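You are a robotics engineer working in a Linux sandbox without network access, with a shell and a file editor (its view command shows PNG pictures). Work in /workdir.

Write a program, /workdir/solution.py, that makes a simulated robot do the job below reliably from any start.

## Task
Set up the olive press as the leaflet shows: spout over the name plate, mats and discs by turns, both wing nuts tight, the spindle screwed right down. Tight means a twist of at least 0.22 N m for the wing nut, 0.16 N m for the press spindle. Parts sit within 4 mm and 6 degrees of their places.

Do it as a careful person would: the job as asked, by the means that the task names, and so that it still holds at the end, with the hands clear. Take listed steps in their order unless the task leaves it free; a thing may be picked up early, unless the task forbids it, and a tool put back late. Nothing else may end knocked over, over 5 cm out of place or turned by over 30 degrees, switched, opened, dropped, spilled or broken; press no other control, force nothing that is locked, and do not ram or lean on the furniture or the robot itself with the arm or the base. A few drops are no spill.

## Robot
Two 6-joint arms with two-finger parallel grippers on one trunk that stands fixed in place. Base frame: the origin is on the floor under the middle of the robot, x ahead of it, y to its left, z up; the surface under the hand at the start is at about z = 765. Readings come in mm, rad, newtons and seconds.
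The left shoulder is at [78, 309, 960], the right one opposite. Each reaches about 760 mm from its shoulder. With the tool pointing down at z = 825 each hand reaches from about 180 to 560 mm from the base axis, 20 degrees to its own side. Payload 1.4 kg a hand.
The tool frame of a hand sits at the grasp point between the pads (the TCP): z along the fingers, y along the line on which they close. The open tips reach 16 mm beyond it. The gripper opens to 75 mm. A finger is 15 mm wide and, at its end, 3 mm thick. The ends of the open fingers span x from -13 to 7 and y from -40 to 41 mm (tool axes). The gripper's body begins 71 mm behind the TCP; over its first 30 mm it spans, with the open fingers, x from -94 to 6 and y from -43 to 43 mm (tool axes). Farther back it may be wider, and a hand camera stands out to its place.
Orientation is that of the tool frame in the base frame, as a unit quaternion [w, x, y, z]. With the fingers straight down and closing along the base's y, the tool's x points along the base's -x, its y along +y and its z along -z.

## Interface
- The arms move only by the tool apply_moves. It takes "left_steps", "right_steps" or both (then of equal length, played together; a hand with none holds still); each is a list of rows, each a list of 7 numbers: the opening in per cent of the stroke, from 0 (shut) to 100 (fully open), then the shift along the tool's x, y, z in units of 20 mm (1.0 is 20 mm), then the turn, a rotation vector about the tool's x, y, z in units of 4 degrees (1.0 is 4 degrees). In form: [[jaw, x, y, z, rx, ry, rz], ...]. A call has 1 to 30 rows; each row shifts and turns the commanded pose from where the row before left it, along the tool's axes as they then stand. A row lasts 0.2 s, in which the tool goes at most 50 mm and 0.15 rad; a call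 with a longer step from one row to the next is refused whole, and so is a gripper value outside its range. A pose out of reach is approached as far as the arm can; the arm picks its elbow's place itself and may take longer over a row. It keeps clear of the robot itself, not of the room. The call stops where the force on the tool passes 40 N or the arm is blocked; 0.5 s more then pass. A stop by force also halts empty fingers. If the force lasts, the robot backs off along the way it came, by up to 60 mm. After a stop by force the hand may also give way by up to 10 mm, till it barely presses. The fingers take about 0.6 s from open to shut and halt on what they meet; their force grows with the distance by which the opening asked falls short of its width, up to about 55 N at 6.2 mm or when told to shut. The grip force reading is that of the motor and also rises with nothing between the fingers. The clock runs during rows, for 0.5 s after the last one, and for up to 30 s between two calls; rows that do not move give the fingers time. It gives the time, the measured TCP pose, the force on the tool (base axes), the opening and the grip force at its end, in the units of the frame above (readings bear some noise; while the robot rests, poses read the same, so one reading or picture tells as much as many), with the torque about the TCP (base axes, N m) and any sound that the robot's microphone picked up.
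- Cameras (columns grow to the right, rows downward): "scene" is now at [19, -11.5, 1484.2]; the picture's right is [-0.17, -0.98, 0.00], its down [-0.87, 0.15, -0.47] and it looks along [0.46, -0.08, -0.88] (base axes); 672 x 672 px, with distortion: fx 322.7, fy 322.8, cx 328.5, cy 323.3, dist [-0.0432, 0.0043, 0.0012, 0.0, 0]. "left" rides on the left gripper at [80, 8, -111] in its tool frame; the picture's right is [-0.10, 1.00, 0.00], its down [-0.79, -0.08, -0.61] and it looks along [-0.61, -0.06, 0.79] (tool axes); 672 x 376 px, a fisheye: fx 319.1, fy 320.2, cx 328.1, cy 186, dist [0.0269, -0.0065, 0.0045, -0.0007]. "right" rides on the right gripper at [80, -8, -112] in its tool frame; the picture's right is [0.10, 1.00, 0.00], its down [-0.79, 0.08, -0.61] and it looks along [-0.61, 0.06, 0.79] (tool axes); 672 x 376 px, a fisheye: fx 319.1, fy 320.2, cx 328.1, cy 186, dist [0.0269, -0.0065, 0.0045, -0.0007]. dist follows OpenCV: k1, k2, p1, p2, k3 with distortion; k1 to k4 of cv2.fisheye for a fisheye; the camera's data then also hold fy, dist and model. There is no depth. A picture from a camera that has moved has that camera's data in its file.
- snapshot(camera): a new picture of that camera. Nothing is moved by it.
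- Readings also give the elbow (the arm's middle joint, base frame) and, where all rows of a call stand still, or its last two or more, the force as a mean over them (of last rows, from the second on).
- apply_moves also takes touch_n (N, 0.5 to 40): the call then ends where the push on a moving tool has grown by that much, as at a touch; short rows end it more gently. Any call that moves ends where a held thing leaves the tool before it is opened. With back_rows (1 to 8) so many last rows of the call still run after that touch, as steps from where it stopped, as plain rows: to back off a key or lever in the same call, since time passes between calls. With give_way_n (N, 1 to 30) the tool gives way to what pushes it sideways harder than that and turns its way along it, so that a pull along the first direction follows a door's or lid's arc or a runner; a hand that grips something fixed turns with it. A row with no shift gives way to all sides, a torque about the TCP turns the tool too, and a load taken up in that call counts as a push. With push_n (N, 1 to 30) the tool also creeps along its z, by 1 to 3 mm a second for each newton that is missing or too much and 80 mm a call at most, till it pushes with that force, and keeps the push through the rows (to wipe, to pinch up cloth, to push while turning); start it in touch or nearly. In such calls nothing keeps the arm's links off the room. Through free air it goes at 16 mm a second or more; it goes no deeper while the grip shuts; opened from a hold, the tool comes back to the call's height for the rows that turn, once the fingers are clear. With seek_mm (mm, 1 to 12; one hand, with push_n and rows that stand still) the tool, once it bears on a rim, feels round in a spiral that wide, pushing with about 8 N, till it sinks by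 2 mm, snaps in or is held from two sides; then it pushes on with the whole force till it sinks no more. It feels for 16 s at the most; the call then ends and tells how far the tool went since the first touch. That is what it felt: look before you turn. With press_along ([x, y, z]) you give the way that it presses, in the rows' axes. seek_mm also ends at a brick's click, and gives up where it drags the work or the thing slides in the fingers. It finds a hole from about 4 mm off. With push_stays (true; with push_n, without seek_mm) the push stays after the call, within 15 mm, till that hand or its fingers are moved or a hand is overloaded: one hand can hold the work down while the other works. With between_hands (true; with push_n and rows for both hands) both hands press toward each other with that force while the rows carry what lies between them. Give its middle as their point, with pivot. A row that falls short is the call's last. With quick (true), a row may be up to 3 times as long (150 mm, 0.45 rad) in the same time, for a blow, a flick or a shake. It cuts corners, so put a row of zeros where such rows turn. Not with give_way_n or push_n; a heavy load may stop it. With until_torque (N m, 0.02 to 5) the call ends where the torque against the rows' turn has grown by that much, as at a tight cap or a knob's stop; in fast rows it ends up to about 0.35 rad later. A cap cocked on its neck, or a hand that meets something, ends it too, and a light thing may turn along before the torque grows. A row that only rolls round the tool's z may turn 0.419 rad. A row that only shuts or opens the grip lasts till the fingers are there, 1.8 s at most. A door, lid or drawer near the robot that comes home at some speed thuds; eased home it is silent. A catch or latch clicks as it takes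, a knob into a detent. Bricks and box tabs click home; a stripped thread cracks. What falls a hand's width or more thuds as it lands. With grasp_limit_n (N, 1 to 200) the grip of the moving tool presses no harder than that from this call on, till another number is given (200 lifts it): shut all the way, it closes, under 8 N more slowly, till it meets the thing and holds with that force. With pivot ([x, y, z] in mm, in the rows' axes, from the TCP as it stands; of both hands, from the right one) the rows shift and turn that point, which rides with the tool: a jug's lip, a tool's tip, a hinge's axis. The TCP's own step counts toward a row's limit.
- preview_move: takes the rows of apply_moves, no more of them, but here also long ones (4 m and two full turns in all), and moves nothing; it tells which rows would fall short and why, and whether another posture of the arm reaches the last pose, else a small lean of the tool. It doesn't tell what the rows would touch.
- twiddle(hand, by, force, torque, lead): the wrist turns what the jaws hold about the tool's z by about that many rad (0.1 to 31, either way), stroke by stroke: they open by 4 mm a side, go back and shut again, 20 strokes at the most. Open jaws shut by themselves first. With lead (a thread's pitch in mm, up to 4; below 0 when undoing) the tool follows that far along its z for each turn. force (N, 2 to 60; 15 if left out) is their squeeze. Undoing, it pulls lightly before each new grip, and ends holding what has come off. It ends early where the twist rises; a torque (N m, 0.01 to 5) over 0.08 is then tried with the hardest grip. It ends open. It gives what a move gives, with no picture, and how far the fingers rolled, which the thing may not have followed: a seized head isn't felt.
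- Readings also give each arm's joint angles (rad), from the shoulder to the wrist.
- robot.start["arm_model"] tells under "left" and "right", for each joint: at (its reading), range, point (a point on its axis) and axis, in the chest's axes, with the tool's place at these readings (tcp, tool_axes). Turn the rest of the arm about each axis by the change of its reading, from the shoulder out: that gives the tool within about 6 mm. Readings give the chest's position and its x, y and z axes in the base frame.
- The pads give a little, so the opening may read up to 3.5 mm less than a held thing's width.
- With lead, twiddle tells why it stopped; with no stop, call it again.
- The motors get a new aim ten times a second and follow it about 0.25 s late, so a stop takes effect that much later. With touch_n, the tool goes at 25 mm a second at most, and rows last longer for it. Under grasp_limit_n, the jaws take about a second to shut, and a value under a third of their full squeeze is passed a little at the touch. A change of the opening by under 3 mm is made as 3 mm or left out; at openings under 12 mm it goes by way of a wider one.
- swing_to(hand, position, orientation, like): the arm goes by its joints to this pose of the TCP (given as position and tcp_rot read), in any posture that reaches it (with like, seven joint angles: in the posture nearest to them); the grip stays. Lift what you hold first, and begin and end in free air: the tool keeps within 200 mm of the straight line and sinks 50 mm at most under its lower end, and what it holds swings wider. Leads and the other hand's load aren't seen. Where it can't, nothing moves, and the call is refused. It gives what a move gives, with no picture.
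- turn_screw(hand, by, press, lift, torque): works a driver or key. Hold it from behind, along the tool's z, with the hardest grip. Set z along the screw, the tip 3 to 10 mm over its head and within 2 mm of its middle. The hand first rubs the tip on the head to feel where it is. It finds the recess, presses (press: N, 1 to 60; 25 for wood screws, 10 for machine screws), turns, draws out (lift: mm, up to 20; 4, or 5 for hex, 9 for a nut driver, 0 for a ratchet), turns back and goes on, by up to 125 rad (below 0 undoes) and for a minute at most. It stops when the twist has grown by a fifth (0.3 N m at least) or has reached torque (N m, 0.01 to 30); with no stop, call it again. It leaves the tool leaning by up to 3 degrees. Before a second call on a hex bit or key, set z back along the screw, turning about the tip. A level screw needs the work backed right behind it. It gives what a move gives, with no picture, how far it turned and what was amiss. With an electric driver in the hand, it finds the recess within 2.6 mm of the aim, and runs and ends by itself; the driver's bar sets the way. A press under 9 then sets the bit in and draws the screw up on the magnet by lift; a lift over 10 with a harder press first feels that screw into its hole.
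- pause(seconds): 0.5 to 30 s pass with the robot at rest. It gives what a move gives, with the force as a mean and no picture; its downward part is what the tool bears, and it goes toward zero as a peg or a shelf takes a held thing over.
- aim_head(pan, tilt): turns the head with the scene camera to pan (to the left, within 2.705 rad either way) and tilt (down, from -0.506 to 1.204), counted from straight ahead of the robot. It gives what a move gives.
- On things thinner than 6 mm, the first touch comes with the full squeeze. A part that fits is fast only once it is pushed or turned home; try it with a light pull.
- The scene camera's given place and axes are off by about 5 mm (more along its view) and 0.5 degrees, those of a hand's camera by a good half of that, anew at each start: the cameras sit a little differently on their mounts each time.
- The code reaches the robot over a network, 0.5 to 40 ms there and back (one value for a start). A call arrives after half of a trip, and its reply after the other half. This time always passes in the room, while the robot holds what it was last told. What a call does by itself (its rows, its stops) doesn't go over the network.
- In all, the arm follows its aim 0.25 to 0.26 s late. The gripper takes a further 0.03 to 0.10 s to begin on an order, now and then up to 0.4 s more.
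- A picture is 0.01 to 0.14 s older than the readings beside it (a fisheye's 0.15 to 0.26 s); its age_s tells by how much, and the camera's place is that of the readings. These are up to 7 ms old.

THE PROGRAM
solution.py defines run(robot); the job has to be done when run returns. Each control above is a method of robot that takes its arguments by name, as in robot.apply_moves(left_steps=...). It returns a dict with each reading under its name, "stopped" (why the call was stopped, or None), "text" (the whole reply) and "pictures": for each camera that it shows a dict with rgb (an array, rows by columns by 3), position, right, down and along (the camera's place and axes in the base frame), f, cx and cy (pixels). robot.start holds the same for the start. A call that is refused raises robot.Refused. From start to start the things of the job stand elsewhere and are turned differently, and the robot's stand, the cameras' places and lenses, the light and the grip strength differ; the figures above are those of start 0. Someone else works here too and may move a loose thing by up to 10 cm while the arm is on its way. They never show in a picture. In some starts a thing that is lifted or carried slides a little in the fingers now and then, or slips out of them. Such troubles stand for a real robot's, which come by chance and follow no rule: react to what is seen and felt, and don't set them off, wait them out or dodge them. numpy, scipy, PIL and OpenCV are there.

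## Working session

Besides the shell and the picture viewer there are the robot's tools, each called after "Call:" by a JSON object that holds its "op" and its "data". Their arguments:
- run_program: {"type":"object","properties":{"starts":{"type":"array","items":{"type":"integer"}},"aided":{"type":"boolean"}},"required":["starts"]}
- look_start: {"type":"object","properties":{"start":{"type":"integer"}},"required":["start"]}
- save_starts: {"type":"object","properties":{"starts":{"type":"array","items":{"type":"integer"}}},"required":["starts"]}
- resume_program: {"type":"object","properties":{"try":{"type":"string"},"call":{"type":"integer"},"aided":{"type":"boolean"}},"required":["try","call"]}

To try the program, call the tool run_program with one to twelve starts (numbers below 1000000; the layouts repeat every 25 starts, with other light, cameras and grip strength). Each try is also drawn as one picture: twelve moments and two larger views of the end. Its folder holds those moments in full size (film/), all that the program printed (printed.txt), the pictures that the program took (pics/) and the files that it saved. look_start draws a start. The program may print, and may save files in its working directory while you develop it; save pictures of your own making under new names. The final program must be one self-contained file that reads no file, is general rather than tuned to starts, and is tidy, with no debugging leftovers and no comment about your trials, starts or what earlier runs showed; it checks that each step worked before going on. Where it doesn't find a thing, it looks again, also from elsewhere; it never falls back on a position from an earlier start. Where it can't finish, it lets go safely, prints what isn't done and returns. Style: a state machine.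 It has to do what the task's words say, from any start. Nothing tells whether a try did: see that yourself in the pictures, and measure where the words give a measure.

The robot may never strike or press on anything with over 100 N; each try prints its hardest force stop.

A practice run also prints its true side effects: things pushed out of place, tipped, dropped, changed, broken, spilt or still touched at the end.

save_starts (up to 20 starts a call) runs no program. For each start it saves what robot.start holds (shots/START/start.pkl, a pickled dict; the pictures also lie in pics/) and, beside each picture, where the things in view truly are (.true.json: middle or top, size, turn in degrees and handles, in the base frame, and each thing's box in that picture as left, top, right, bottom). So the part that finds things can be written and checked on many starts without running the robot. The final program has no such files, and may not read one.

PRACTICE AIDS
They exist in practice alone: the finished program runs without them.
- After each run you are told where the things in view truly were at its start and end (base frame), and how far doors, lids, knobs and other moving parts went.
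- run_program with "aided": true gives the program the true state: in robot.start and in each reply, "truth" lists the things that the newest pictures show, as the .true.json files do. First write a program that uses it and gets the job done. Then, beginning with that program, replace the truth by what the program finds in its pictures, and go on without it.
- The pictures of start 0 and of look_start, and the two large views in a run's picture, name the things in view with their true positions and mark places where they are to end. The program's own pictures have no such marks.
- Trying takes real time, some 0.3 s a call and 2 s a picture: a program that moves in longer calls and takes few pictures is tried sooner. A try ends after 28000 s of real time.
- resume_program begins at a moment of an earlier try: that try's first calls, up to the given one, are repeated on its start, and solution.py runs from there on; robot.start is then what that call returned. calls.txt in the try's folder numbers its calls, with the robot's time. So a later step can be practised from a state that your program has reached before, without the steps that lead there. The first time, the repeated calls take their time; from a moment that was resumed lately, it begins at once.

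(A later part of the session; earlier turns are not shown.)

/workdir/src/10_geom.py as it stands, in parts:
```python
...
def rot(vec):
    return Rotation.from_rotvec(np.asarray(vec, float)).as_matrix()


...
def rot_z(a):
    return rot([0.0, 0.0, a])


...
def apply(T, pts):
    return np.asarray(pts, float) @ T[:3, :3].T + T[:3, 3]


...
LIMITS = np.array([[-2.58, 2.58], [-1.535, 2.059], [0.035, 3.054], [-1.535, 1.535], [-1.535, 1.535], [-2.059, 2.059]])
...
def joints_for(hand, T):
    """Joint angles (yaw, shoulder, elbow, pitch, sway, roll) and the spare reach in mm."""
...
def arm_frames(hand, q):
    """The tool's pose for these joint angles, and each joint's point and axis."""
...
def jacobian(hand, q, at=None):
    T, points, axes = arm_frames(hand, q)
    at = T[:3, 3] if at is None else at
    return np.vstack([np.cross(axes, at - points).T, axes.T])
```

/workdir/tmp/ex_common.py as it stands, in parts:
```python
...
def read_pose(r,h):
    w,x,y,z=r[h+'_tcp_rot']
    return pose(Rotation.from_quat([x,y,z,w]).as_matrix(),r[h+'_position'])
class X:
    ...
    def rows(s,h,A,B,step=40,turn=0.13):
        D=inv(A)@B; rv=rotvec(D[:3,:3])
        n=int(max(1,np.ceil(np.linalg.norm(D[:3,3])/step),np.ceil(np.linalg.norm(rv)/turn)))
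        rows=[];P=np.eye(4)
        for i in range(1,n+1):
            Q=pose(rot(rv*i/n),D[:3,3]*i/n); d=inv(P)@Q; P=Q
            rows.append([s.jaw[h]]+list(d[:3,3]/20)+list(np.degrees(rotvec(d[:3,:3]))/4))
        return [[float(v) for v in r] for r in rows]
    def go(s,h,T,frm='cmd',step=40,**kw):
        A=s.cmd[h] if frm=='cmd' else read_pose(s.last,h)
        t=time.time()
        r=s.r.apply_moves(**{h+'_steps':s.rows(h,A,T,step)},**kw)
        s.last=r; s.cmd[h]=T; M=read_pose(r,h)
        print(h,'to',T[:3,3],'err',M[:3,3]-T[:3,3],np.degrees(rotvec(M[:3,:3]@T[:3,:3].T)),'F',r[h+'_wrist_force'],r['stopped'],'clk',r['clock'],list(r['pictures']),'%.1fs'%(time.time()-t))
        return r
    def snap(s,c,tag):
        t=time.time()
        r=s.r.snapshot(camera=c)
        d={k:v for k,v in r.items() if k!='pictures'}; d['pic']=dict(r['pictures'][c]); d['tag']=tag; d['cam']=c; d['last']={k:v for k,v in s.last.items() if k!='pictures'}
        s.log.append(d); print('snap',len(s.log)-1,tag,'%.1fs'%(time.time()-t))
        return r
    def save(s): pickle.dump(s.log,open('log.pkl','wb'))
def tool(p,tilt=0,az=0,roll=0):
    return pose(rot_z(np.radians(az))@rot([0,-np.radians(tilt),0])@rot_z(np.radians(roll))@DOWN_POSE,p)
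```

Call:
{"op": "run_program", "data": {"starts": [0], "aided": true}}

```text
start 0: the program ran to its end; ended at 28 s after 23 calls; force stops 0; side effects: none; picture: runs/006_start0/film.png
truly, at the start (base frame, mm): olive press base middle [511.0, -60.0, 846.0], turned -90.0 degrees; oil pan middle [345.0, 235.0, 783.0], turned -18.0 degrees; centre pin middle [346.0, 129.0, 809.0], turned -88.0 degrees; steel disc middle [536.0, 140.0, 787.0], turned -88.0 degrees; filled olive mat middle [436.0, 136.0, 791.0], turned -88.0 degrees; steel disc middle [443.0, 237.0, 787.0], turned -88.0 degrees; filled olive mat middle [538.0, 240.0, 791.0], turned -88.0 degrees; filled olive mat middle [426.0, -238.0, 791.0], turned -91.0 degrees; cross beam middle [330.0, -306.0, 791.0], turned -91.0 degrees; pressing block middle [529.0, -357.0, 786.0], turned -91.0 degrees; wing nut middle [415.0, -316.0, 784.0], turned -21.0 degrees; wing nut middle [392.0, -364.0, 784.0], turned 168.0 degrees; press spindle middle [571.0, -277.0, 786.0], turned -128.0 degrees; press part tray middle [430.0, -308.0, 780.0], turned -91.0 degrees; press part tray middle [439.0, 202.0, 778.0], turned -88.0 degrees; wire napkin holder middle [630.0, 545.0, 811.0], turned 166.0 degrees
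truly, at the end (base frame, mm): olive press base middle [467.0, -60.0, 846.0], turned -90.0 degrees; oil pan middle [345.0, 235.0, 783.0], turned -18.0 degrees; centre pin middle [346.0, 129.0, 809.0], turned -88.0 degrees; steel disc middle [536.0, 140.0, 787.0], turned -88.0 degrees; filled olive mat middle [436.0, 136.0, 791.0], turned -88.0 degrees; steel disc middle [443.0, 237.0, 787.0], turned -88.0 degrees; filled olive mat middle [538.0, 240.0, 791.0], turned -88.0 degrees; filled olive mat middle [426.0, -238.0, 791.0], turned -91.0 degrees; cross beam middle [330.0, -306.0, 791.0], turned -91.0 degrees; pressing block middle [529.0, -357.0, 786.0], turned -91.0 degrees; wing nut middle [415.0, -316.0, 784.0], turned -21.0 degrees; wing nut middle [392.0, -364.0, 784.0], turned 168.0 degrees; press spindle middle [571.0, -277.0, 786.0], turned -128.0 degrees; olive press leaflet middle [738.0, -52.0, 898.0], turned -91.0 degrees; press part tray middle [439.0, 202.0, 778.0], turned -88.0 degrees; press part tray middle [430.0, -308.0, 780.0], turned -91.0 degrees
2956.04   212.56]
right to [473.15 -67.06 757.54] err [102.95   6.96  32.66] [  4.91 -22.47  -3.36] F [18.8, 0.2, 1.6] None clk 14.8 [] 1.3s
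  F 15 [576.1 -60.1 790.2] [([511.0, -60.0, 846.0], -90.0, 0)] dq [ 2.55  1.9   2.83 17.57  5.83 -0.45] [ -16.3    -0.8    -1.21  218.87 -527.84   66.93]
right to [452.41 -69.54 756.26] err [122.49   9.64  33.44] [  6.06 -26.77  -3.6 ] F [18.0, 0.6, 1.6] None clk 16.3 [] 1.3s
  F 18 [574.9 -59.9 789.7] [([511.0, -60.0, 846.0], -90.0, 0)] dq [ 3.05  2.29  3.19 21.16  6.81 -0.62] [ -15.85    0.91   -0.88 -204.69  286.33  -10.36]
right to [432.03 -72.22 756.55] err [141.17  12.42  32.15] [  7.1  -30.87  -3.86] F [11.2, -4.1, 0.3] None clk 18.0 [] 1.5s
  F 21 [573.2 -59.8 788.7] [([510.0, -60.0, 846.0], -90.0, 0)] dq [ 3.53  2.44  3.95 24.33  7.86 -0.65] [  -24.79    -2.18    -1.46   515.89 -1274.63   100.5 ]
right to [412.15 -75.02 758.36] err [150.15  16.22  31.34] [  8.44 -32.92  -3.56] F [15.0, -1.9, 3.9] None clk 19.5 [] 2.2s
  F 24 [562.3 -58.8 789.7] [([501.0, -60.0, 846.0], -90.0, 0)] dq [ 3.85  3.15  4.44 25.52  7.79 -0.78] [  -26.29    -1.98    -3.36   446.85 -1541.44    28.21]
right to [392.86 -77.87 761.66] err [157.04  19.27  27.84] [  9.1  -34.81  -3.46] F [18.9, -1.2, 6.3] None clk 20.8 [] 1.3s
  F 27 [549.9 -58.6 789.5] [([490.0, -60.0, 846.0], -90.0, 0)] dq [ 3.99  3.62  5.09 26.3   8.37 -0.51] [  -32.68    -4.99    -5.52  1197.57 -3002.23   125.4 ]
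snap 1 c 0.8s
right to [372.91 -82.41 762.2 ] err [167.49  23.91  28.  ] [  9.99 -36.6   -3.68] F [23.7, 0.8, 4.8] None clk 22.4 [] 1.5s
  F 27 [540.4 -58.5 790.2] [([482.0, -60.0, 846.0], -90.0, 0)] dq [ 4.27  3.51  5.54 27.86  8.86 -0.67] [  -31.55    -3.6     -4.53   830.38 -2374.32    77.62]
right to [351.73 -87.11 763.11] err [194.37  35.91  37.39] [ 11.76 -42.91  -4.29] F [-0.5, -0.6, 0.4] stopped in row 5 (right hand): the arm was blocked (hand on something outside); the commanded pose is now the measured one clk 24.3 [] 1.7s
  F 27 [546.1 -51.2 800.5] [([467.0, -60.0, 846.0], -90.0, 0)] dq [ 4.27  3.8   6.25 33.13 11.02 -0.67] [ -29.71   -3.23   -3.51  541.7  -811.26  145.52]
snap 2 c 1.0s
right to [546.1 -51.2 800.5] err [107.1   3.5 139. ] [ 10.62 -36.84  -3.62] F [-4.2, -2.8, -1.1] None clk 26.2 [] 1.1s
right to [561.1 -51.2 800.5] err [105.5  -0.5 158.4] [ 10.99 -38.31  -4.02] F [-6.3, -1.7, -2.5] None clk 27.0 [] 0.4s
right to [561.1 -51.2 900.5] err [ 47.8 -15.8 131.2] [ 10.71 -38.01  -3.49] F [4.7, 3.1, -0.1] None clk 28.1 [] 0.6s
snap 3 c 1.0s
```

```bash
cd /workdir
cat >> tmp/ex_common.py <<'E'
K=np.array([80,80,80,10,10,10.])*1000
def qread(r,h):
    a=np.array(r[h+'_joint angles']); s=1 if h=='right' else -1
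    q=np.array([s*a[0],a[1],a[3],a[4],-s*(a[5]-np.pi/2),-s*a[6]])
    T,P,A=arm_frames(h,q); J=jacobian(h,q)[:3]; Je=np.cross(A,P[2]-P).T; Je[:,2:]=0
    M=np.vstack([J/0.1,Je/0.1,np.eye(6)/0.0004]); b=np.r_[(np.array(r[h+'_position'])-T[:3,3])/0.1,(np.array(r[h+'_elbow'])-P[2])/0.1,np.zeros(6)]
    return q+np.linalg.lstsq(M,b,rcond=None)[0],q
E
cat src/10_geom.py tmp/ex_common.py > solution.py; cat >> solution.py <<'E'
import io,contextlib
def run(robot):
    x=X(robot); h='right'; out=[]
    print(robot.preview_move(right_steps=[[100,0,0,1,0,0,0]]))
    for T in (tool([380,-200,900],10,15),tool([560,-330,900],30,0)):
      x.go(h,T); q0=joints_for(h,T)[0]
      print(robot.preview_move(right_steps=[[100,0,0,0,0,0,0]])['text'])
      seq=list(np.arange(0,2.01,.2))+list(np.arange(1.8,-2.01,-.2))+list(np.arange(-1.8,0.01,.2))+[3,0,-3,0,1,0,-1,0]
      for a in seq:
        qc=q0+np.radians(a)*np.array([1,1,-1,1,1,1])
        with contextlib.redirect_stdout(io.StringIO()): r=x.go(h,arm_frames(h,qc)[0])
        out.append((a,q0,qc,*qread(r,h),r[h+'_wrist_force'],r[h+'_ft_torque']))
    pickle.dump(out,open('id.pkl','wb'))
E
```

```text
(no output)
```

Call:
{"op": "run_program", "data": {"starts": [0,1], "aided": true}}

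```text
start 0: the program ran to its end; ended at 78 s after 103 calls; force stops 0; side effects: none; picture: runs/007_start0/film.png
truly, at the start (base frame, mm): olive press base middle [511.0, -60.0, 846.0], turned -90.0 degrees; oil pan middle [345.0, 235.0, 783.0], turned -18.0 degrees; centre pin middle [346.0, 129.0, 809.0], turned -88.0 degrees; steel disc middle [536.0, 140.0, 787.0], turned -88.0 degrees; filled olive mat middle [436.0, 136.0, 791.0], turned -88.0 degrees; steel disc middle [443.0, 237.0, 787.0], turned -88.0 degrees; filled olive mat middle [538.0, 240.0, 791.0], turned -88.0 degrees; filled olive mat middle [426.0, -238.0, 791.0], turned -91.0 degrees; cross beam middle [330.0, -306.0, 791.0], turned -91.0 degrees; pressing block middle [529.0, -357.0, 786.0], turned -91.0 degrees; wing nut middle [415.0, -316.0, 784.0], turned -21.0 degrees; wing nut middle [392.0, -364.0, 784.0], turned 168.0 degrees; press spindle middle [571.0, -277.0, 786.0], turned -128.0 degrees; press part tray middle [430.0, -308.0, 780.0], turned -91.0 degrees; press part tray middle [439.0, 202.0, 778.0], turned -88.0 degrees; wire napkin holder middle [630.0, 545.0, 811.0], turned 166.0 degrees
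truly, at the end (base frame, mm): olive press base middle [511.0, -60.0, 846.0], turned -90.0 degrees; oil pan middle [345.0, 235.0, 783.0], turned -18.0 degrees; centre pin middle [346.0, 129.0, 809.0], turned -88.0 degrees; steel disc middle [536.0, 140.0, 787.0], turned -88.0 degrees; filled olive mat middle [436.0, 136.0, 791.0], turned -88.0 degrees; steel disc middle [443.0, 237.0, 787.0], turned -88.0 degrees; filled olive mat middle [538.0, 240.0, 791.0], turned -88.0 degrees; filled olive mat middle [426.0, -238.0, 791.0], turned -91.0 degrees; cross beam middle [330.0, -306.0, 791.0], turned -91.0 degrees; pressing block middle [529.0, -357.0, 786.0], turned -91.0 degrees; wing nut middle [415.0, -316.0, 784.0], turned -21.0 degrees; wing nut middle [392.0, -364.0, 784.0], turned 168.0 degrees; press spindle middle [571.0, -277.0, 786.0], turned -128.0 degrees; press part tray middle [430.0, -308.0, 780.0], turned -91.0 degrees; olive press leaflet middle [738.0, -52.0, 898.0], turned -91.0 degrees; press part tray middle [439.0, 202.0, 778.0], turned -88.0 degrees
, 120.0, 162.0], 'yaw': -90.0, 'tilt': 0, 'foot_top_z': [765.0, 927.0]}, {'name': 'oil pan', 'centre': [345.0, 235.0, 783.0], 'size': [94.0, 124.0, 21.0], 'yaw': -18.0, 'tilt': 0, 'foot_top_z': [773.0, 794.0]}, {'name': 'centre pin', 'centre': [346.0, 129.0, 809.0], 'size': [12.0, 12.0, 72.0], 'yaw': -88.0, 'tilt': 0, 'foot_top_z': [773.0, 845.0]}, {'name': 'steel disc', 'centre': [536.0, 140.0, 787.0], 'size': [60.0, 57.0, 5.0], 'yaw': -88.0, 'tilt': 0, 'foot_top_z': [785.0, 790.0]}, {'name': 'filled olive mat', 'centre': [436.0, 136.0, 791.0], 'size': [60.0, 57.0, 13.0], 'yaw': -88.0, 'tilt': 0, 'foot_top_z': [785.0, 798.0]}, {'name': 'steel disc', 'centre': [443.0, 237.0, 787.0], 'size': [60.0,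 57.0, 5.0], 'yaw': -88.0, 'tilt': 0, 'foot_top_z': [785.0, 790.0]}, {'name': 'filled olive mat', 'centre': [538.0, 240.0, 791.0], 'size': [60.0, 57.0, 13.0], 'yaw': -88.0, 'tilt': 0, 'foot_top_z': [785.0, 798.0]}, {'name': 'filled olive mat', 'centre': [426.0, -238.0, 791.0], 'size': [60.0, 57.0, 13.0], 'yaw': -91.0, 'tilt': 0, 'foot_top_z': [785.0, 798.0]}, {'name': 'cross beam', 'centre': [330.0, -306.0, 791.0], 'size': [194.0, 32.0, 20.0], 'yaw': -91.0, 'tilt': 0, 'foot_top_z': [781.0, 801.0]}, {'name': 'pressing block', 'centre': [529.0, -357.0, 786.0], 'size': [56.0, 56.0, 26.0], 'yaw': -91.0, 'tilt': 0, 'foot_top_z': [773.0, 799.0]}, {'name': 'wing nut', 'centre': [415.0, -316.0, 784.0], 'size': [41.0, 21.0, 22.0], 'yaw': -21.0, 'tilt': 0, 'foot_top_z': [773.0, 795.0]}, {'name': 'wing nut', 'centre': [392.0, -364.0, 784.0], 'size': [41.0, 21.0, 22.0], 'yaw': 168.0, 'tilt': 0, 'foot_top_z': [773.0, 795.0]}, {'name': 'press spindle', 'centre': [571.0, -277.0, 786.0], 'size': [91.0, 24.0, 61.0], 'yaw': -128.0, 'tilt': 92, 'foot_top_z': [767.0, 804.0]}, {'name': 'press part tray', 'centre': [430.0, -308.0, 780.0], 'size': [240.0, 300.0, 30.0], 'yaw': -91.0, 'tilt': 0, 'foot_top_z': [765.0, 795.0]}, {'name': 'press part tray', 'centre': [439.0, 202.0, 778.0], 'size': [240.0, 300.0, 26.0], 'yaw': -88.0, 'tilt': 0, 'foot_top_z': [765.0, 791.0]}, {'name': 'wire napkin holder', 'centre': [630.0, 545.0, 811.0], 'size': [186.0, 186.0, 92.0], 'yaw': 166.0, 'tilt': 0, 'foot_top_z': [765.0, 857.0]}], 'pictures': {}}
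right to [ 380. -200.  900.] err [1.3 3.3 3.9] [ 0.08 -0.05 -0.  ] F [2.5, 1.9, 1.2] None clk 1.5 [] 0.8s
every row is in reach
right to [ 560. -330.  900.] err [-1.1  0.7  0.9] [-0.5  0.2  0.1] F [-6.9, 0.9, -0.6] None clk 40.6 [] 1.0s
every row is in reach

start 1: the program ran to its end; ended at 77 s after 103 calls; force stops 0; side effects: none; picture: runs/007_start1/film.png
truly, at the start (base frame, mm): olive press base middle [511.0, -60.0, 846.0], turned -90.0 degrees; oil pan middle [333.0, 232.0, 783.0], turned -20.0 degrees; centre pin middle [330.0, 126.0, 809.0], turned -90.0 degrees; steel disc middle [520.0, 129.0, 787.0], turned -90.0 degrees; filled olive mat middle [420.0, 130.0, 791.0], turned -90.0 degrees; steel disc middle [431.0, 230.0, 787.0], turned -90.0 degrees; filled olive mat middle [526.0, 229.0, 791.0], turned -90.0 degrees; filled olive mat middle [426.0, -238.0, 791.0], turned -91.0 degrees; cross beam middle [330.0, -306.0, 791.0], turned -91.0 degrees; pressing block middle [640.0, -352.0, 778.0], turned -125.0 degrees; wing nut middle [465.0, -325.0, 784.0], turned -70.0 degrees; wing nut middle [383.0, -398.0, 784.0], turned -127.0 degrees; press spindle middle [531.0, -250.0, 803.0], turned -81.0 degrees; press part tray middle [426.0, 195.0, 778.0], turned -90.0 degrees; press part tray middle [430.0, -308.0, 780.0], turned -91.0 degrees
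truly, at the end (base frame, mm): olive press base middle [511.0, -60.0, 846.0], turned -90.0 degrees; oil pan middle [333.0, 232.0, 783.0], turned -20.0 degrees; centre pin middle [330.0, 126.0, 809.0], turned -90.0 degrees; steel disc middle [520.0, 129.0, 787.0], turned -90.0 degrees; filled olive mat middle [420.0, 130.0, 791.0], turned -90.0 degrees; steel disc middle [431.0, 230.0, 787.0], turned -90.0 degrees; filled olive mat middle [526.0, 229.0, 791.0], turned -90.0 degrees; filled olive mat middle [426.0, -238.0, 791.0], turned -91.0 degrees; cross beam middle [330.0, -306.0, 791.0], turned -91.0 degrees; pressing block middle [640.0, -352.0, 778.0], turned -125.0 degrees; wing nut middle [465.0, -325.0, 784.0], turned -70.0 degrees; wing nut middle [383.0, -398.0, 784.0], turned -127.0 degrees; press spindle middle [531.0, -250.0, 803.0], turned -81.0 degrees; press part tray middle [430.0, -308.0, 780.0], turned -91.0 degrees; press part tray middle [426.0, 195.0, 778.0], turned -90.0 degrees; olive press leaflet middle [734.0, -78.0, 898.0], turned -88.0 degrees
text': 'every row is in reach', 'every row is in reach': '', 'truth': [{'name': 'olive press base', 'centre': [511.0, -60.0, 846.0], 'size': [210.0, 120.0, 162.0], 'yaw': -90.0, 'tilt': 0, 'foot_top_z': [765.0, 927.0]}, {'name': 'oil pan', 'centre': [333.0, 232.0, 783.0], 'size': [94.0, 124.0, 21.0], 'yaw': -20.0, 'tilt': 0, 'foot_top_z': [773.0, 794.0]}, {'name': 'centre pin', 'centre': [330.0, 126.0, 809.0], 'size': [12.0, 12.0, 72.0], 'yaw': -90.0, 'tilt': 0, 'foot_top_z': [773.0, 845.0]}, {'name': 'steel disc', 'centre': [520.0, 129.0, 787.0], 'size': [60.0, 57.0, 5.0], 'yaw': -90.0, 'tilt': 0, 'foot_top_z': [785.0, 790.0]}, {'name': 'filled olive mat', 'centre': [420.0, 130.0, 791.0], 'size':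 [60.0, 57.0, 13.0], 'yaw': -90.0, 'tilt': 0, 'foot_top_z': [785.0, 798.0]}, {'name': 'steel disc', 'centre': [431.0, 230.0, 787.0], 'size': [60.0, 57.0, 5.0], 'yaw': -90.0, 'tilt': 0, 'foot_top_z': [785.0, 790.0]}, {'name': 'filled olive mat', 'centre': [526.0, 229.0, 791.0], 'size': [60.0, 57.0, 13.0], 'yaw': -90.0, 'tilt': 0, 'foot_top_z': [785.0, 798.0]}, {'name': 'filled olive mat', 'centre': [426.0, -238.0, 791.0], 'size': [60.0, 57.0, 13.0], 'yaw': -91.0, 'tilt': 0, 'foot_top_z': [785.0, 798.0]}, {'name': 'cross beam', 'centre': [330.0, -306.0, 791.0], 'size': [194.0, 32.0, 20.0], 'yaw': -91.0, 'tilt': 0, 'foot_top_z': [781.0, 801.0]}, {'name': 'pressing block', 'centre': [640.0, -352.0, 778.0], 'size': [56.0, 56.0, 26.0], 'yaw': -125.0, 'tilt': 0, 'foot_top_z': [765.0, 791.0]}, {'name': 'wing nut', 'centre': [465.0, -325.0, 784.0], 'size': [41.0, 21.0, 22.0], 'yaw': -70.0, 'tilt': 0, 'foot_top_z': [773.0, 795.0]}, {'name': 'wing nut', 'centre': [383.0, -398.0, 784.0], 'size': [41.0, 21.0, 22.0], 'yaw': -127.0, 'tilt': 0, 'foot_top_z': [773.0, 795.0]}, {'name': 'press spindle', 'centre': [531.0, -250.0, 803.0], 'size': [91.0, 24.0, 61.0], 'yaw': -81.0, 'tilt': 0, 'foot_top_z': [773.0, 834.0]}, {'name': 'press part tray', 'centre': [426.0, 195.0, 778.0], 'size': [240.0, 300.0, 26.0], 'yaw': -90.0, 'tilt': 0, 'foot_top_z': [765.0, 791.0]}, {'name': 'press part tray', 'centre': [430.0, -308.0, 780.0], 'size': [240.0, 300.0, 30.0], 'yaw': -91.0, 'tilt': 0, 'foot_top_z': [765.0, 795.0]}], 'pictures': {}}
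right to [ 380. -200.  900.] err [ 0.5 -0.8  1.5] [-0.14 -0.08 -0.14] F [-1.9, 0.7, -0.3] None clk 1.4 [] 0.7s
every row is in reach
right to [ 560. -330.  900.] err [-0.3  0.4  0.1] [0.   0.45 0.  ] F [4.5, 0.4, 1.5] None clk 40.2 [] 1.0s
every row is in reach
```

```bash
cd /workdir; python3 -c "
import pickle,numpy as np
np.set_printoptions(precision=2,suppress=True,linewidth=170,formatter={'float':lambda v:'%5.2f'%v})
A=pickle.load(open('runs/007_start0/id.pkl','rb'));B=pickle.load(open('runs/007_start1/id.pkl','rb'))
for i in list(range(0,20))+list(range(41,49)):
    print('%4.1f'%A[i][0],*[ (np.degrees(D[j][2]-D[j][3])*[1,1,-1,1,1,1]*100).round().astype(int) for D,j in ((A,i),(A,i+49),(B,i))])
print(np.std([np.degrees(a[3]-a[4]) for a in A],0),np.mean([np.degrees(a[3]-a[4]) for a in A],0))
"
```

```text
 0.0 [ -48  -12 -108  -86   13   36] [-33  16 -12 -52  59  -6] [  6  17 -20 -23  15  -5]
 0.2 [-34   9 -50 -42  35  67] [-17  14  -8 -31  39  14] [ 3 -1 -6 -1 35  9]
 0.4 [-18  10 -30 -22  31  35] [ 10  31  10 -10  19   6] [16 20 14 18 14 18]
 0.6 [-23  27  -9 -14  64  49] [  4  -1 -53 -49  48  38] [ 3  2  0 15 41 15]
 0.8 [-6 31  7 -5 41  7] [  3  22 -28 -28  47  17] [18 19 17 28  3 18]
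 1.0 [-7 32 12  6 50 27] [16 39 -5 -8 -3 -3] [  2  -1 -11  -4  32  27]
 1.2 [  8  12 -11   5  59  30] [ 10  30 -13   1  41  17] [ 16  -6 -15  -6  17  19]
 1.4 [ 8 13 -5  4 36  9] [ 2 39  5 30 39  8] [  3 -13 -19  -7  20  27]
 1.6 [-4 40 21 25 70 29] [  0  25 -25 -18  45   6] [ 14   0   0  14 -10  29]
 1.8 [ 2 48 38 24 34 -2] [ -4  21 -10  -7  27  14] [ 6  8 18 27 22 38]
 2.0 [10 37 27 26 59 29] [ -6  39   8 -12  30  28] [ 6  7 26 28 32  6]
 1.8 [-10  17   2   5  50 -14] [-13  15 -27 -20  26  14] [ -6 -14   3   7  22 -25]
 1.6 [ -2 -11 -43 -33  32 -34] [-17  -6 -44 -30   6 -12] [ -4 -31 -17 -13   1 -22]
 1.4 [ -8 -42 -61 -46   2 -31] [-14 -28 -64 -49 -19 -15] [-13 -47 -19  -6 -19 -31]
 1.2 [-13 -43 -39 -37 -10 -34] [ -7 -47 -33 -23 -25 -22] [  2 -42  -2  -5 -29 -44]
 1.0 [-17 -55 -36 -45  -8 -24] [-19 -63 -53 -42 -31  -3] [  2 -58 -23 -22 -46 -31]
 0.8 [-14 -21 -12 -35  -8 -11] [-17 -80 -74 -63 -35 -11] [ -3 -34  -7  -6 -59 -51]
 0.6 [-18 -45 -33 -56 -30 -42] [-10 -58 -37 -40 -29 -32] [ -4 -64 -35 -31 -29 -25]
 0.4 [-16 -16  -4 -33 -24 -22] [-11 -56 -35 -20 -10 -35] [ -6 -44  -2  21 -49 -45]
 0.2 [-34 -13   1  -4 -18 -30] [-26 -70 -51 -33  -2 -31] [ -1 -45 -13   8 -42 -13]
 3.0 [ 0 22 38 49 49 38] [-8 64 69 50 48 48] [-12  42  29  27  52  20]
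 0.0 [-24 -46 -41 -45  13 -22] [-17 -29  13 -21 -35 -22] [-17 -51 -51 -53 -26   7]
-3.0 [-26 -31 -30 -54 -17 -24] [-21 -48 -15 -30  -1 -25] [-16 -45 -59 -44 -40 -12]
 0.0 [21 53 50  4 30 19] [ 7 63 55 68 31 34] [ 3 24 20  6 19 30]
 1.0 [ 0 61 60 40 38 27] [-1 37 35  8 61 14] [ -1  -5 -21  -5  34  15]
 0.0 [-30 -46 -32 -36 -20 -11] [-25 -30  20  10 -12 -34] [ -6 -51 -41 -25 -26 -33]
-1.0 [  4 -60 -50 -45 -12 -42] [-22 -50 -16 -21 -29 -26] [-19 -40 -30 -26 -20 -24]
 0.0 [ 14  -3 -21 -15  30  -4] [22 43 30 10 15 18] [14 32 26  7 51  8]
[ 0.03  0.03  0.02  0.02  0.01  0.00] [ 0.00 -0.00  0.00  0.00 -0.00  0.00]
```

```bash
cd /workdir; cat src/10_geom.py tmp/ex_common.py > solution.py; cat >> solution.py <<'E'
import io,contextlib,sys
def run(robot):
  with contextlib.redirect_stdout(open('log.txt','w')):
    x=X(robot); h='right'; out=[]
    T0=tool([400,-150,900],15,24)
    x.go(h,T0)
    for ax in ([0.91,0.41,0],[-0.41,0.91,0],[0,0,1]):
      for a in list(range(1,9))+list(range(7,-1,-1)):
        T=T0.copy();T[:3,3]+=np.array(ax)*a
        r=x.go(h,T); out.append((a,T0,T,read_pose(r,h),qread(r,h)[0],r['clock']))
    rng=np.random.default_rng(0)
    for mode in ('plain','slow','dither','dither2'):
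      for k in range(10):
        T=T0.copy();T[:3,3]+=rng.uniform(-12,12,3)
        if mode in('plain','slow'): r=x.go(h,T,step=40 if mode=='plain' else 2)
        else:
            q=joints_for(h,T)[0]; rows=x.rows(h,x.cmd[h],T); P=T
            amps=[1,-.85,.7,-.6,.5,-.4,.3,-.2,0] if mode=='dither' else [1,1,-.8,-.8,.65,.65,-.5,-.5,.4,.4,-.3,-.3,.2,.2,0]
            for a in amps:
                Q=arm_frames(h,q+np.radians(a)*np.array([.5,1,-1,1,-.8,.8]))[0]; rows+=x.rows(h,P,Q);P=Q
            r=robot.apply_moves(right_steps=rows);x.cmd[h]=T
        out.append((mode,T0,T,read_pose(r,h),qread(r,h)[0],r['clock']))
    pickle.dump(out,open('id.pkl','wb'))
E
```

```text
(no output)
```

Call:
{"op": "run_program", "data": {"starts": [0], "aided": true}}

```text
start 0: the program ran to its end; ended at 128 s after 89 calls; force stops 0; side effects: none; picture: runs/008_start0/film.png
truly, at the start (base frame, mm): olive press base middle [511.0, -60.0, 846.0], turned -90.0 degrees; oil pan middle [345.0, 235.0, 783.0], turned -18.0 degrees; centre pin middle [346.0, 129.0, 809.0], turned -88.0 degrees; steel disc middle [536.0, 140.0, 787.0], turned -88.0 degrees; filled olive mat middle [436.0, 136.0, 791.0], turned -88.0 degrees; steel disc middle [443.0, 237.0, 787.0], turned -88.0 degrees; filled olive mat middle [538.0, 240.0, 791.0], turned -88.0 degrees; filled olive mat middle [426.0, -238.0, 791.0], turned -91.0 degrees; cross beam middle [330.0, -306.0, 791.0], turned -91.0 degrees; pressing block middle [529.0, -357.0, 786.0], turned -91.0 degrees; wing nut middle [415.0, -316.0, 784.0], turned -21.0 degrees; wing nut middle [392.0, -364.0, 784.0], turned 168.0 degrees; press spindle middle [571.0, -277.0, 786.0], turned -128.0 degrees; press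 part tray middle [430.0, -308.0, 780.0], turned -91.0 degrees; press part tray middle [439.0, 202.0, 778.0], turned -88.0 degrees; wire napkin holder middle [630.0, 545.0, 811.0], turned 166.0 degrees
truly, at the end (base frame, mm): olive press base middle [511.0, -60.0, 846.0], turned -90.0 degrees; oil pan middle [345.0, 235.0, 783.0], turned -18.0 degrees; centre pin middle [346.0, 129.0, 809.0], turned -88.0 degrees; steel disc middle [536.0, 140.0, 787.0], turned -88.0 degrees; filled olive mat middle [436.0, 136.0, 791.0], turned -88.0 degrees; steel disc middle [443.0, 237.0, 787.0], turned -88.0 degrees; filled olive mat middle [538.0, 240.0, 791.0], turned -88.0 degrees; filled olive mat middle [426.0, -238.0, 791.0], turned -91.0 degrees; cross beam middle [330.0, -306.0, 791.0], turned -91.0 degrees; pressing block middle [529.0, -357.0, 786.0], turned -91.0 degrees; wing nut middle [415.0, -316.0, 784.0], turned -21.0 degrees; wing nut middle [392.0, -364.0, 784.0], turned 168.0 degrees; press spindle middle [571.0, -277.0, 786.0], turned -128.0 degrees; press part tray middle [430.0, -308.0, 780.0], turned -91.0 degrees; olive press leaflet middle [738.0, -52.0, 898.0], turned -91.0 degrees; press part tray middle [439.0, 202.0, 778.0], turned -88.0 degrees
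```

```bash
cd /workdir; python3 -c "
import pickle,glob
exec(open('src/10_geom.py').read())
np.set_printoptions(precision=2,suppress=True,linewidth=170,formatter={'float':lambda v:'%5.1f'%v})
A=pickle.load(open(sorted(glob.glob('runs/*/id.pkl'))[-1],'rb'))
R=rot_z(np.radians(24))
for a,T0,T,M,q,c in A:
    print(a,R.T@(M[:3,3]-(T if isinstance(a,str) else T0)[:3,3]),(np.degrees(joints_for('right',T)[0]-q)*100).round().astype(int))
"
```

```text
1 [  1.4   1.9   2.6] [-49  13  44 -50  48  30]
2 [  1.8   0.6   1.4] [-30   9  18 -30  48  18]
3 [  2.3   0.5   1.0] [-28  15   3 -24  47   7]
4 [  2.3   0.5   1.1] [-28  37 -25 -16  47   7]
5 [  3.4   0.6   0.0] [-32  22 -29  -6  58  18]
6 [  4.7   0.5  -0.3] [-28  19 -31   3  46   7]
7 [  5.9  -0.5  -0.4] [-14  21 -34  11  47   1]
8 [  7.7  -0.1   0.4] [-20  16 -19  16  47   0]
7 [  7.6  -0.3   0.6] [-10   2   8   7  43   2]
6 [  7.7  -0.1   0.5] [-20 -22  38   0  47   1]
5 [  7.0  -0.6  -0.1] [ -8 -36  48  -6  44   2]
4 [  6.0  -0.6  -0.4] [ -9 -44  55 -13  45   1]
3 [  4.1  -0.6  -0.8] [-11 -44  45 -22  46   1]
2 [  2.7  -0.4  -1.7] [-21 -54  36 -18  58 -10]
1 [  1.2  -1.1  -1.3] [ -7 -48  35 -28  47 -10]
0 [ -0.2  -1.0  -2.0] [ -8 -51  23 -19  47 -10]
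1 [ -0.2  -0.5  -2.0] [ -1 -51  23 -19  44 -25]
2 [ -0.4   0.2  -2.0] [  5 -51  22 -20  40 -29]
3 [ -0.4   0.6  -2.1] [ 14 -49  16 -17  44 -43]
4 [ -0.7   2.5  -2.4] [ -3 -43   6 -16  43 -41]
5 [ -0.8   2.4  -2.4] [ 13 -42   6 -16  40 -56]
6 [ -0.9   4.1  -2.5] [ 10 -44   7 -18  33 -42]
7 [ -0.9   5.8  -2.3] [  0 -41   5 -17  31 -34]
8 [ -0.9   6.2  -2.4] [ 12 -42   5 -16  25 -49]
7 [ -0.5   4.9  -1.9] [ 18 -37  10 -17  19 -34]
6 [ -0.7   5.7  -1.8] [-11 -35   7 -17  32 -19]
5 [ -0.8   5.1  -1.6] [-17 -34   8 -18  36  -4]
4 [ -0.8   4.6  -1.6] [-21 -34   8 -18  30  11]
3 [ -0.9   4.0  -1.6] [-32 -34   7 -20  36  14]
2 [ -0.4   2.9  -1.8] [-28 -32   7 -14  37  18]
1 [ -0.8   1.7  -1.2] [-29 -28   8 -19  44  15]
0 [ -0.6   1.1  -1.4] [-36 -29   8 -17  47  30]
1 [ -0.6   0.4  -1.3] [-28 -34  -8   4  49  18]
2 [ -0.7  -0.0  -1.2] [-21 -39 -24  25  47   7]
3 [ -0.3   0.3  -0.4] [-23 -44 -21  30  46   7]
4 [ -0.7  -0.6  -0.5] [-10 -48 -38  42  45   2]
5 [  0.1  -0.5   1.6] [-11 -54  -5  22  45   2]
6 [ -0.1  -0.3   2.2] [-17 -55 -10  21  47   1]
7 [  0.4  -0.4   3.3] [-16 -64   1  23  47   1]
8 [  0.9  -0.5   5.1] [-11 -66  17  16  45   2]
7 [  0.9  -0.6   5.2] [ -8 -53  31  -4  45   2]
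6 [  0.9  -0.7   5.2] [ -7 -48  47 -26  45   2]
5 [  0.5  -0.7   4.0] [ -9 -51  51 -41  45   2]
4 [ -0.3  -0.1   2.8] [-20 -32  23 -28  47   1]
3 [ -0.9   0.4   2.1] [-28 -21  12 -33  47   1]
2 [ -0.7  -0.3   1.3] [-18 -16  10 -26  47   1]
1 [ -0.5  -0.1   0.8] [-20 -10  14 -26  47   1]
0 [  0.2  -1.1   0.6] [ -8  -4  23 -26  48 -10]
plain [  1.1  -0.5   2.9] [-13  21  43 -35  48   5]
plain [  0.3  -0.9  -3.6] [ 10 -65   5   9  -2 -48]
plain [ -0.9   0.9   2.1] [-16  31   6 -37   7   0]
plain [ -2.5  -0.2   1.4] [-10  41 -18 -47  25  -4]
plain [ -0.9  -0.5  -2.0] [-12 -33   0 -10  48   4]
plain [  0.9  -0.7  -0.8] [ 14 -55  56 -38 -12 -39]
plain [ -0.4   0.7   0.5] [-18 -16  31 -40  17   3]
plain [ -1.3  -1.6  -4.0] [ 25 -43 -31  21  -8 -41]
plain [  1.1  -0.3   3.1] [ -9  54  -5  22  30 -18]
plain [ -2.6  -1.4   1.3] [  8  38 -22 -42  25 -30]
slow [ -0.4  -0.1  -1.7] [-15 -49  29 -32  35   1]
slow [  0.1  -0.8  -2.1] [ -2 -30 -12  27  28 -26]
slow [ -1.2  -0.7  -4.2] [ 11 -33 -48  36 -12 -52]
slow [ -0.4   1.0  -0.8] [-24 -21  15 -21  14   3]
slow [  0.1  -0.3   0.5] [-12  19 -19  23  35  -6]
slow [ -1.5  -1.5   0.1] [ -1  60 -78  46  55  -9]
slow [  1.1  -0.8  -0.9] [ 17 -13  -5  34 -23 -55]
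slow [ -1.2  -0.8   2.8] [ 14  66 -29  -8 -19 -46]
slow [  0.2  -1.2  -3.3] [ -3 -31 -33  52  43  -9]
slow [ -3.7  -2.2   0.4] [  7  52 -65 -16  54 -24]
dither [ -0.4  -1.9  -0.2] [ 24   0  -5  -2   2 -27]
dither [ -0.6  -1.3  -0.3] [ 15  10 -20  11   5 -24]
dither [ -0.2  -0.3  -0.5] [  7 -11  -1   0 -13 -11]
dither [ -1.2  -1.8  -1.8] [ 28   1 -38  19  -5 -25]
dither [ -0.1  -1.0  -1.2] [ 10 -14  -7   9   5 -17]
dither [  0.2  -1.3  -0.1] [ 20   0  -1   6  -8 -31]
dither [ -0.4  -1.0  -1.1] [ 17  -3 -20  15  -5 -13]
dither [ -1.2  -1.0  -2.0] [ 17  -9 -26   4  -9 -31]
dither [ -0.5  -0.9  -1.5] [ 13  -7 -28  26  -1 -18]
dither [ -0.7  -0.9  -1.6] [ 14 -11 -24  17  -6 -14]
dither2 [ -0.3  -1.3  -2.1] [ 11 -18 -20  23  12 -29]
dither2 [ -0.9  -1.3  -2.2] [ 20  -3 -43  32 -10 -31]
dither2 [ -1.1  -0.9  -0.4] [ 10  20 -30   4   1 -28]
dither2 [ -1.1  -0.5  -1.6] [  3   8 -48  33  -1 -27]
dither2 [ -0.1  -1.1  -1.1] [ 18 -27  11  -9  -3 -16]
dither2 [ -1.4  -1.5  -2.1] [ 18   7 -55  35   2 -37]
dither2 [ -0.9  -1.0  -0.5] [ 18   1 -14  -3 -15 -35]
dither2 [ -0.9  -0.9  -1.0] [ 16  30 -69  62 -15 -27]
dither2 [ -0.5  -1.1  -0.9] [ 17 -16   0  -8  -8 -29]
dither2 [ -1.1  -1.8  -1.7] [ 25   6 -46  28  -2 -38]
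```

```bash
cd /workdir
cat src/10_geom.py tmp/ex_common.py > solution.py; cat >> solution.py <<'E'
import io,contextlib,sys
PTS=np.array([[0,40,16],[0,-40,16],[0,0,16],[100,0,-90],[80,0,-90],[-94,70,-71],[-94,-70,-71],[-94,0,-71],[0,70,-71],[0,-70,-71],[-44,0,-166]])
def safe(h,q):
    if np.any(q<LIMITS[:,0]+.08) or np.any(q>LIMITS[:,1]-.08): return False
    T=arm_frames(h,q)[0]
    if joints_for(h,T)[1]<6: return False
    P=apply(T,PTS); 
    lo=np.where((P[:,0]>430)&(P[:,1]>-210)&(P[:,1]<140),965,np.where((P[:,1]>50)&(P[:,1]<230)&(P[:,0]<440),880,np.where((P[:,0]>470)&(P[:,1]<0),865,828)))
    return np.all(P[:,2]>lo) and np.all(P[:,0]<625) and np.all(P[:,1]<400) and P[:,0].min()>170
def run(robot):
  with contextlib.redirect_stdout(open('log.txt','w')):
    x=X(robot); rng=np.random.default_rng(int(robot.start['pictures']['scene']['f']*10))
    park={'right':tool([250,-480,990]),'left':tool([270,450,990])}
    x.go('right',park['right']); x.go('left',park['left'])
    x.snap('scene','scene')
    for h in('right','left'):
        s=1 if h=='left' else -1
        q=joints_for(h,x.cmd[h])[0]; qp=q.copy()
        x.go(h,tool([330,s*280,980])); q=joints_for(h,x.cmd[h])[0]; q0=q.copy()
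        for k in range(46):
            for it in range(100000):
                p=np.array([rng.uniform(300,580),rng.uniform(-420,20) if h=='right' else rng.uniform(-100,300),rng.uniform(845,1000)])
                az=np.degrees(np.arctan2(p[1]-s*300,p[0]-60))
                T=tool(p,rng.uniform(-10,35),az,rng.uniform(-110,110) if k%2 else rng.uniform(-40,40)); T[:3,:3]=rot(rng.normal(0,.12,3))@T[:3,:3]
                qn,sp=joints_for(h,T)
                if k==45 and it==0: qn,sp=q0,10
                if sp>6 and all(safe(h,q+(qn-q)*a) for a in np.linspace(1,0.05,20)) and (k<44 or all(safe(h,q0+(qn-q0)*a) for a in np.linspace(1,0.05,20))): break
            x.jaw[h]=[100,100,0,50,100,80,20][k%7]
            n=int(np.abs(qn-q).max()/0.09)+1; rows=[];P=x.cmd[h]
            for a in np.linspace(0,1,n+1)[1:]:
                Q=arm_frames(h,q+(qn-q)*a)[0]; rows+=x.rows(h,P,Q);P=Q
            rows+=x.rows(h,P,P)*2
            for i in range(0,len(rows),30): x.last=robot.apply_moves(**{h+'_steps':rows[i:i+30]}); print(x.last['stopped'])
            x.cmd[h]=P; q=qn; print(np.degrees(q-qread(x.last,h)[0]))
            x.snap(h,'cal'); x.log[-1]['qc']=q
        x.go(h,park[h])
    x.save()
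E
```

```text
(no output)
```

Call:
{"op": "run_program", "data": {"starts": [0,1,3,16], "aided": true}}

```text
start 0: the program ran to its end; ended at 342 s after 194 calls; force stops 0; side effects: none; picture: runs/009_start0/film.png
truly, at the start (base frame, mm): olive press base middle [511.0, -60.0, 846.0], turned -90.0 degrees; oil pan middle [345.0, 235.0, 783.0], turned -18.0 degrees; centre pin middle [346.0, 129.0, 809.0], turned -88.0 degrees; steel disc middle [536.0, 140.0, 787.0], turned -88.0 degrees; filled olive mat middle [436.0, 136.0, 791.0], turned -88.0 degrees; steel disc middle [443.0, 237.0, 787.0], turned -88.0 degrees; filled olive mat middle [538.0, 240.0, 791.0], turned -88.0 degrees; filled olive mat middle [426.0, -238.0, 791.0], turned -91.0 degrees; cross beam middle [330.0, -306.0, 791.0], turned -91.0 degrees; pressing block middle [529.0, -357.0, 786.0], turned -91.0 degrees; wing nut middle [415.0, -316.0, 784.0], turned -21.0 degrees; wing nut middle [392.0, -364.0, 784.0], turned 168.0 degrees; press spindle middle [571.0, -277.0, 786.0], turned -128.0 degrees; press part tray middle [430.0, -308.0, 780.0], turned -91.0 degrees; press part tray middle [439.0, 202.0, 778.0], turned -88.0 degrees; wire napkin holder middle [630.0, 545.0, 811.0], turned 166.0 degrees
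truly, at the end (base frame, mm): olive press base middle [511.0, -60.0, 846.0], turned -90.0 degrees; oil pan middle [345.0, 235.0, 783.0], turned -18.0 degrees; centre pin middle [346.0, 129.0, 809.0], turned -88.0 degrees; steel disc middle [536.0, 140.0, 787.0], turned -88.0 degrees; filled olive mat middle [436.0, 136.0, 791.0], turned -88.0 degrees; steel disc middle [443.0, 237.0, 787.0], turned -88.0 degrees; filled olive mat middle [538.0, 240.0, 791.0], turned -88.0 degrees; filled olive mat middle [426.0, -238.0, 791.0], turned -91.0 degrees; cross beam middle [330.0, -306.0, 791.0], turned -91.0 degrees; pressing block middle [529.0, -357.0, 786.0], turned -91.0 degrees; wing nut middle [415.0, -316.0, 784.0], turned -21.0 degrees; wing nut middle [392.0, -364.0, 784.0], turned 168.0 degrees; press spindle middle [571.0, -277.0, 786.0], turned -128.0 degrees; press part tray middle [430.0, -308.0, 780.0], turned -91.0 degrees; press part tray middle [439.0, 202.0, 778.0], turned -88.0 degrees; wire napkin holder middle [630.0, 545.0, 811.0], turned 166.0 degrees

start 1: the program ran to its end; ended at 347 s after 193 calls; force stops 0; side effects: none; picture: runs/009_start1/film.png
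truly, at the start (base frame, mm): olive press base middle [511.0, -60.0, 846.0], turned -90.0 degrees; oil pan middle [333.0, 232.0, 783.0], turned -20.0 degrees; centre pin middle [330.0, 126.0, 809.0], turned -90.0 degrees; steel disc middle [520.0, 129.0, 787.0], turned -90.0 degrees; filled olive mat middle [420.0, 130.0, 791.0], turned -90.0 degrees; steel disc middle [431.0, 230.0, 787.0], turned -90.0 degrees; filled olive mat middle [526.0, 229.0, 791.0], turned -90.0 degrees; filled olive mat middle [426.0, -238.0, 791.0], turned -91.0 degrees; cross beam middle [330.0, -306.0, 791.0], turned -91.0 degrees; pressing block middle [640.0, -352.0, 778.0], turned -125.0 degrees; wing nut middle [465.0, -325.0, 784.0], turned -70.0 degrees; wing nut middle [383.0, -398.0, 784.0], turned -127.0 degrees; press spindle middle [531.0, -250.0, 803.0], turned -81.0 degrees; press part tray middle [426.0, 195.0, 778.0], turned -90.0 degrees; press part tray middle [430.0, -308.0, 780.0], turned -91.0 degrees
truly, at the end (base frame, mm): olive press base middle [511.0, -60.0, 846.0], turned -90.0 degrees; oil pan middle [333.0, 232.0, 783.0], turned -20.0 degrees; centre pin middle [330.0, 126.0, 809.0], turned -90.0 degrees; steel disc middle [520.0, 129.0, 787.0], turned -90.0 degrees; filled olive mat middle [420.0, 130.0, 791.0], turned -90.0 degrees; steel disc middle [431.0, 230.0, 787.0], turned -90.0 degrees; filled olive mat middle [526.0, 229.0, 791.0], turned -90.0 degrees; filled olive mat middle [426.0, -238.0, 791.0], turned -91.0 degrees; cross beam middle [330.0, -306.0, 791.0], turned -91.0 degrees; pressing block middle [640.0, -352.0, 778.0], turned -125.0 degrees; wing nut middle [465.0, -325.0, 784.0], turned -70.0 degrees; wing nut middle [383.0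, -398.0, 784.0], turned -127.0 degrees; press spindle middle [531.0, -250.0, 803.0], turned -81.0 degrees; press part tray middle [430.0, -308.0, 780.0], turned -91.0 degrees; press part tray middle [426.0, 195.0, 778.0], turned -90.0 degrees; wire napkin holder middle [630.0, 545.0, 811.0], turned 166.0 degrees

start 3: the program ran to its end; ended at 335 s after 191 calls; force stops 0; side effects: none; picture: runs/009_start3/film.png
truly, at the start (base frame, mm): olive press base middle [511.0, -60.0, 846.0], turned -90.0 degrees; oil pan middle [349.0, 230.0, 783.0], turned -21.0 degrees; centre pin middle [345.0, 124.0, 809.0], turned -91.0 degrees; steel disc middle [535.0, 125.0, 787.0], turned -91.0 degrees; filled olive mat middle [435.0, 127.0, 791.0], turned -91.0 degrees; steel disc middle [447.0, 227.0, 787.0], turned -91.0 degrees; filled olive mat middle [542.0, 225.0, 791.0], turned -91.0 degrees; filled olive mat middle [426.0, -238.0, 791.0], turned -91.0 degrees; cross beam middle [251.0, -340.0, 781.0], turned -92.0 degrees; pressing block middle [529.0, -357.0, 786.0], turned -91.0 degrees; wing nut middle [392.0, -327.0, 784.0], turned 99.0 degrees; wing nut middle [406.0, -395.0, 784.0], turned -112.0 degrees; press spindle middle [531.0, -250.0, 803.0], turned -81.0 degrees; press part tray middle [441.0, 192.0, 778.0], turned -91.0 degrees; press part tray middle [430.0, -308.0, 780.0], turned -91.0 degrees
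truly, at the end (base frame, mm): olive press base middle [511.0, -60.0, 846.0], turned -90.0 degrees; oil pan middle [349.0, 230.0, 783.0], turned -21.0 degrees; centre pin middle [345.0, 124.0, 809.0], turned -91.0 degrees; steel disc middle [535.0, 125.0, 787.0], turned -91.0 degrees; filled olive mat middle [435.0, 127.0, 791.0], turned -91.0 degrees; steel disc middle [447.0, 227.0, 787.0], turned -91.0 degrees; filled olive mat middle [542.0, 225.0, 791.0], turned -91.0 degrees; filled olive mat middle [426.0, -238.0, 791.0], turned -91.0 degrees; cross beam middle [251.0, -340.0, 781.0], turned -92.0 degrees; pressing block middle [529.0, -357.0, 786.0], turned -91.0 degrees; wing nut middle [392.0, -327.0, 784.0], turned 99.0 degrees; wing nut middle [406.0, -395.0, 784.0], turned -112.0 degrees; press spindle middle [531.0, -250.0, 803.0], turned -81.0 degrees; press part tray middle [430.0, -308.0, 780.0], turned -91.0 degrees; press part tray middle [441.0, 192.0, 778.0], turned -91.0 degrees; wire napkin holder middle [630.0, 545.0, 811.0], turned 166.0 degrees

start 16: the program ran to its end; ended at 339 s after 192 calls; force stops 0; side effects: none; picture: runs/009_start16/film.png
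truly, at the start (base frame, mm): olive press base middle [552.0, -14.0, 846.0], turned -89.0 degrees; oil pan middle [358.0, 249.0, 784.0], turned -98.0 degrees; centre pin middle [378.0, 175.0, 809.0], turned -91.0 degrees; steel disc middle [569.0, 175.0, 787.0], turned -91.0 degrees; filled olive mat middle [469.0, 177.0, 791.0], turned -91.0 degrees; steel disc middle [481.0, 277.0, 787.0], turned -91.0 degrees; filled olive mat middle [576.0, 275.0, 791.0], turned -91.0 degrees; filled olive mat middle [476.0, -188.0, 791.0], turned -91.0 degrees; cross beam middle [340.0, -275.0, 789.0], turned 75.0 degrees; pressing block middle [579.0, -307.0, 786.0], turned -91.0 degrees; wing nut middle [492.0, -263.0, 784.0], turned 58.0 degrees; wing nut middle [478.0, -326.0, 784.0], turned 9.0 degrees; press spindle middle [581.0, -200.0, 803.0], turned -81.0 degrees; press part tray middle [480.0, -258.0, 780.0], turned -91.0 degrees; press part tray middle [475.0, 242.0, 778.0], turned -91.0 degrees
truly, at the end (base frame, mm): olive press base middle [552.0, -14.0, 846.0], turned -89.0 degrees; oil pan middle [358.0, 249.0, 784.0], turned -98.0 degrees; centre pin middle [378.0, 175.0, 809.0], turned -91.0 degrees; steel disc middle [569.0, 175.0, 787.0], turned -91.0 degrees; filled olive mat middle [469.0, 177.0, 791.0], turned -91.0 degrees; steel disc middle [481.0, 277.0, 787.0], turned -91.0 degrees; filled olive mat middle [576.0, 275.0, 791.0], turned -91.0 degrees; filled olive mat middle [476.0, -188.0, 791.0], turned -91.0 degrees; cross beam middle [340.0, -275.0, 789.0], turned 75.0 degrees; pressing block middle [579.0, -307.0, 786.0], turned -91.0 degrees; wing nut middle [492.0, -263.0, 784.0], turned 58.0 degrees; wing nut middle [478.0, -326.0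, 784.0], turned 9.0 degrees; press spindle middle [581.0, -200.0, 803.0], turned -81.0 degrees; press part tray middle [475.0, 242.0, 778.0], turned -91.0 degrees; press part tray middle [480.0, -258.0, 780.0], turned -91.0 degrees
```

```bash
cd /workdir; ls runs; grep -v None runs/009_start*/log.txt | grep -v -e snap -e '\[' | head
```

```text
003_start16
004_start0
005_start0
006_start0
007_start0
007_start1
008_start0
009_start0
009_start1
009_start16
009_start3
```

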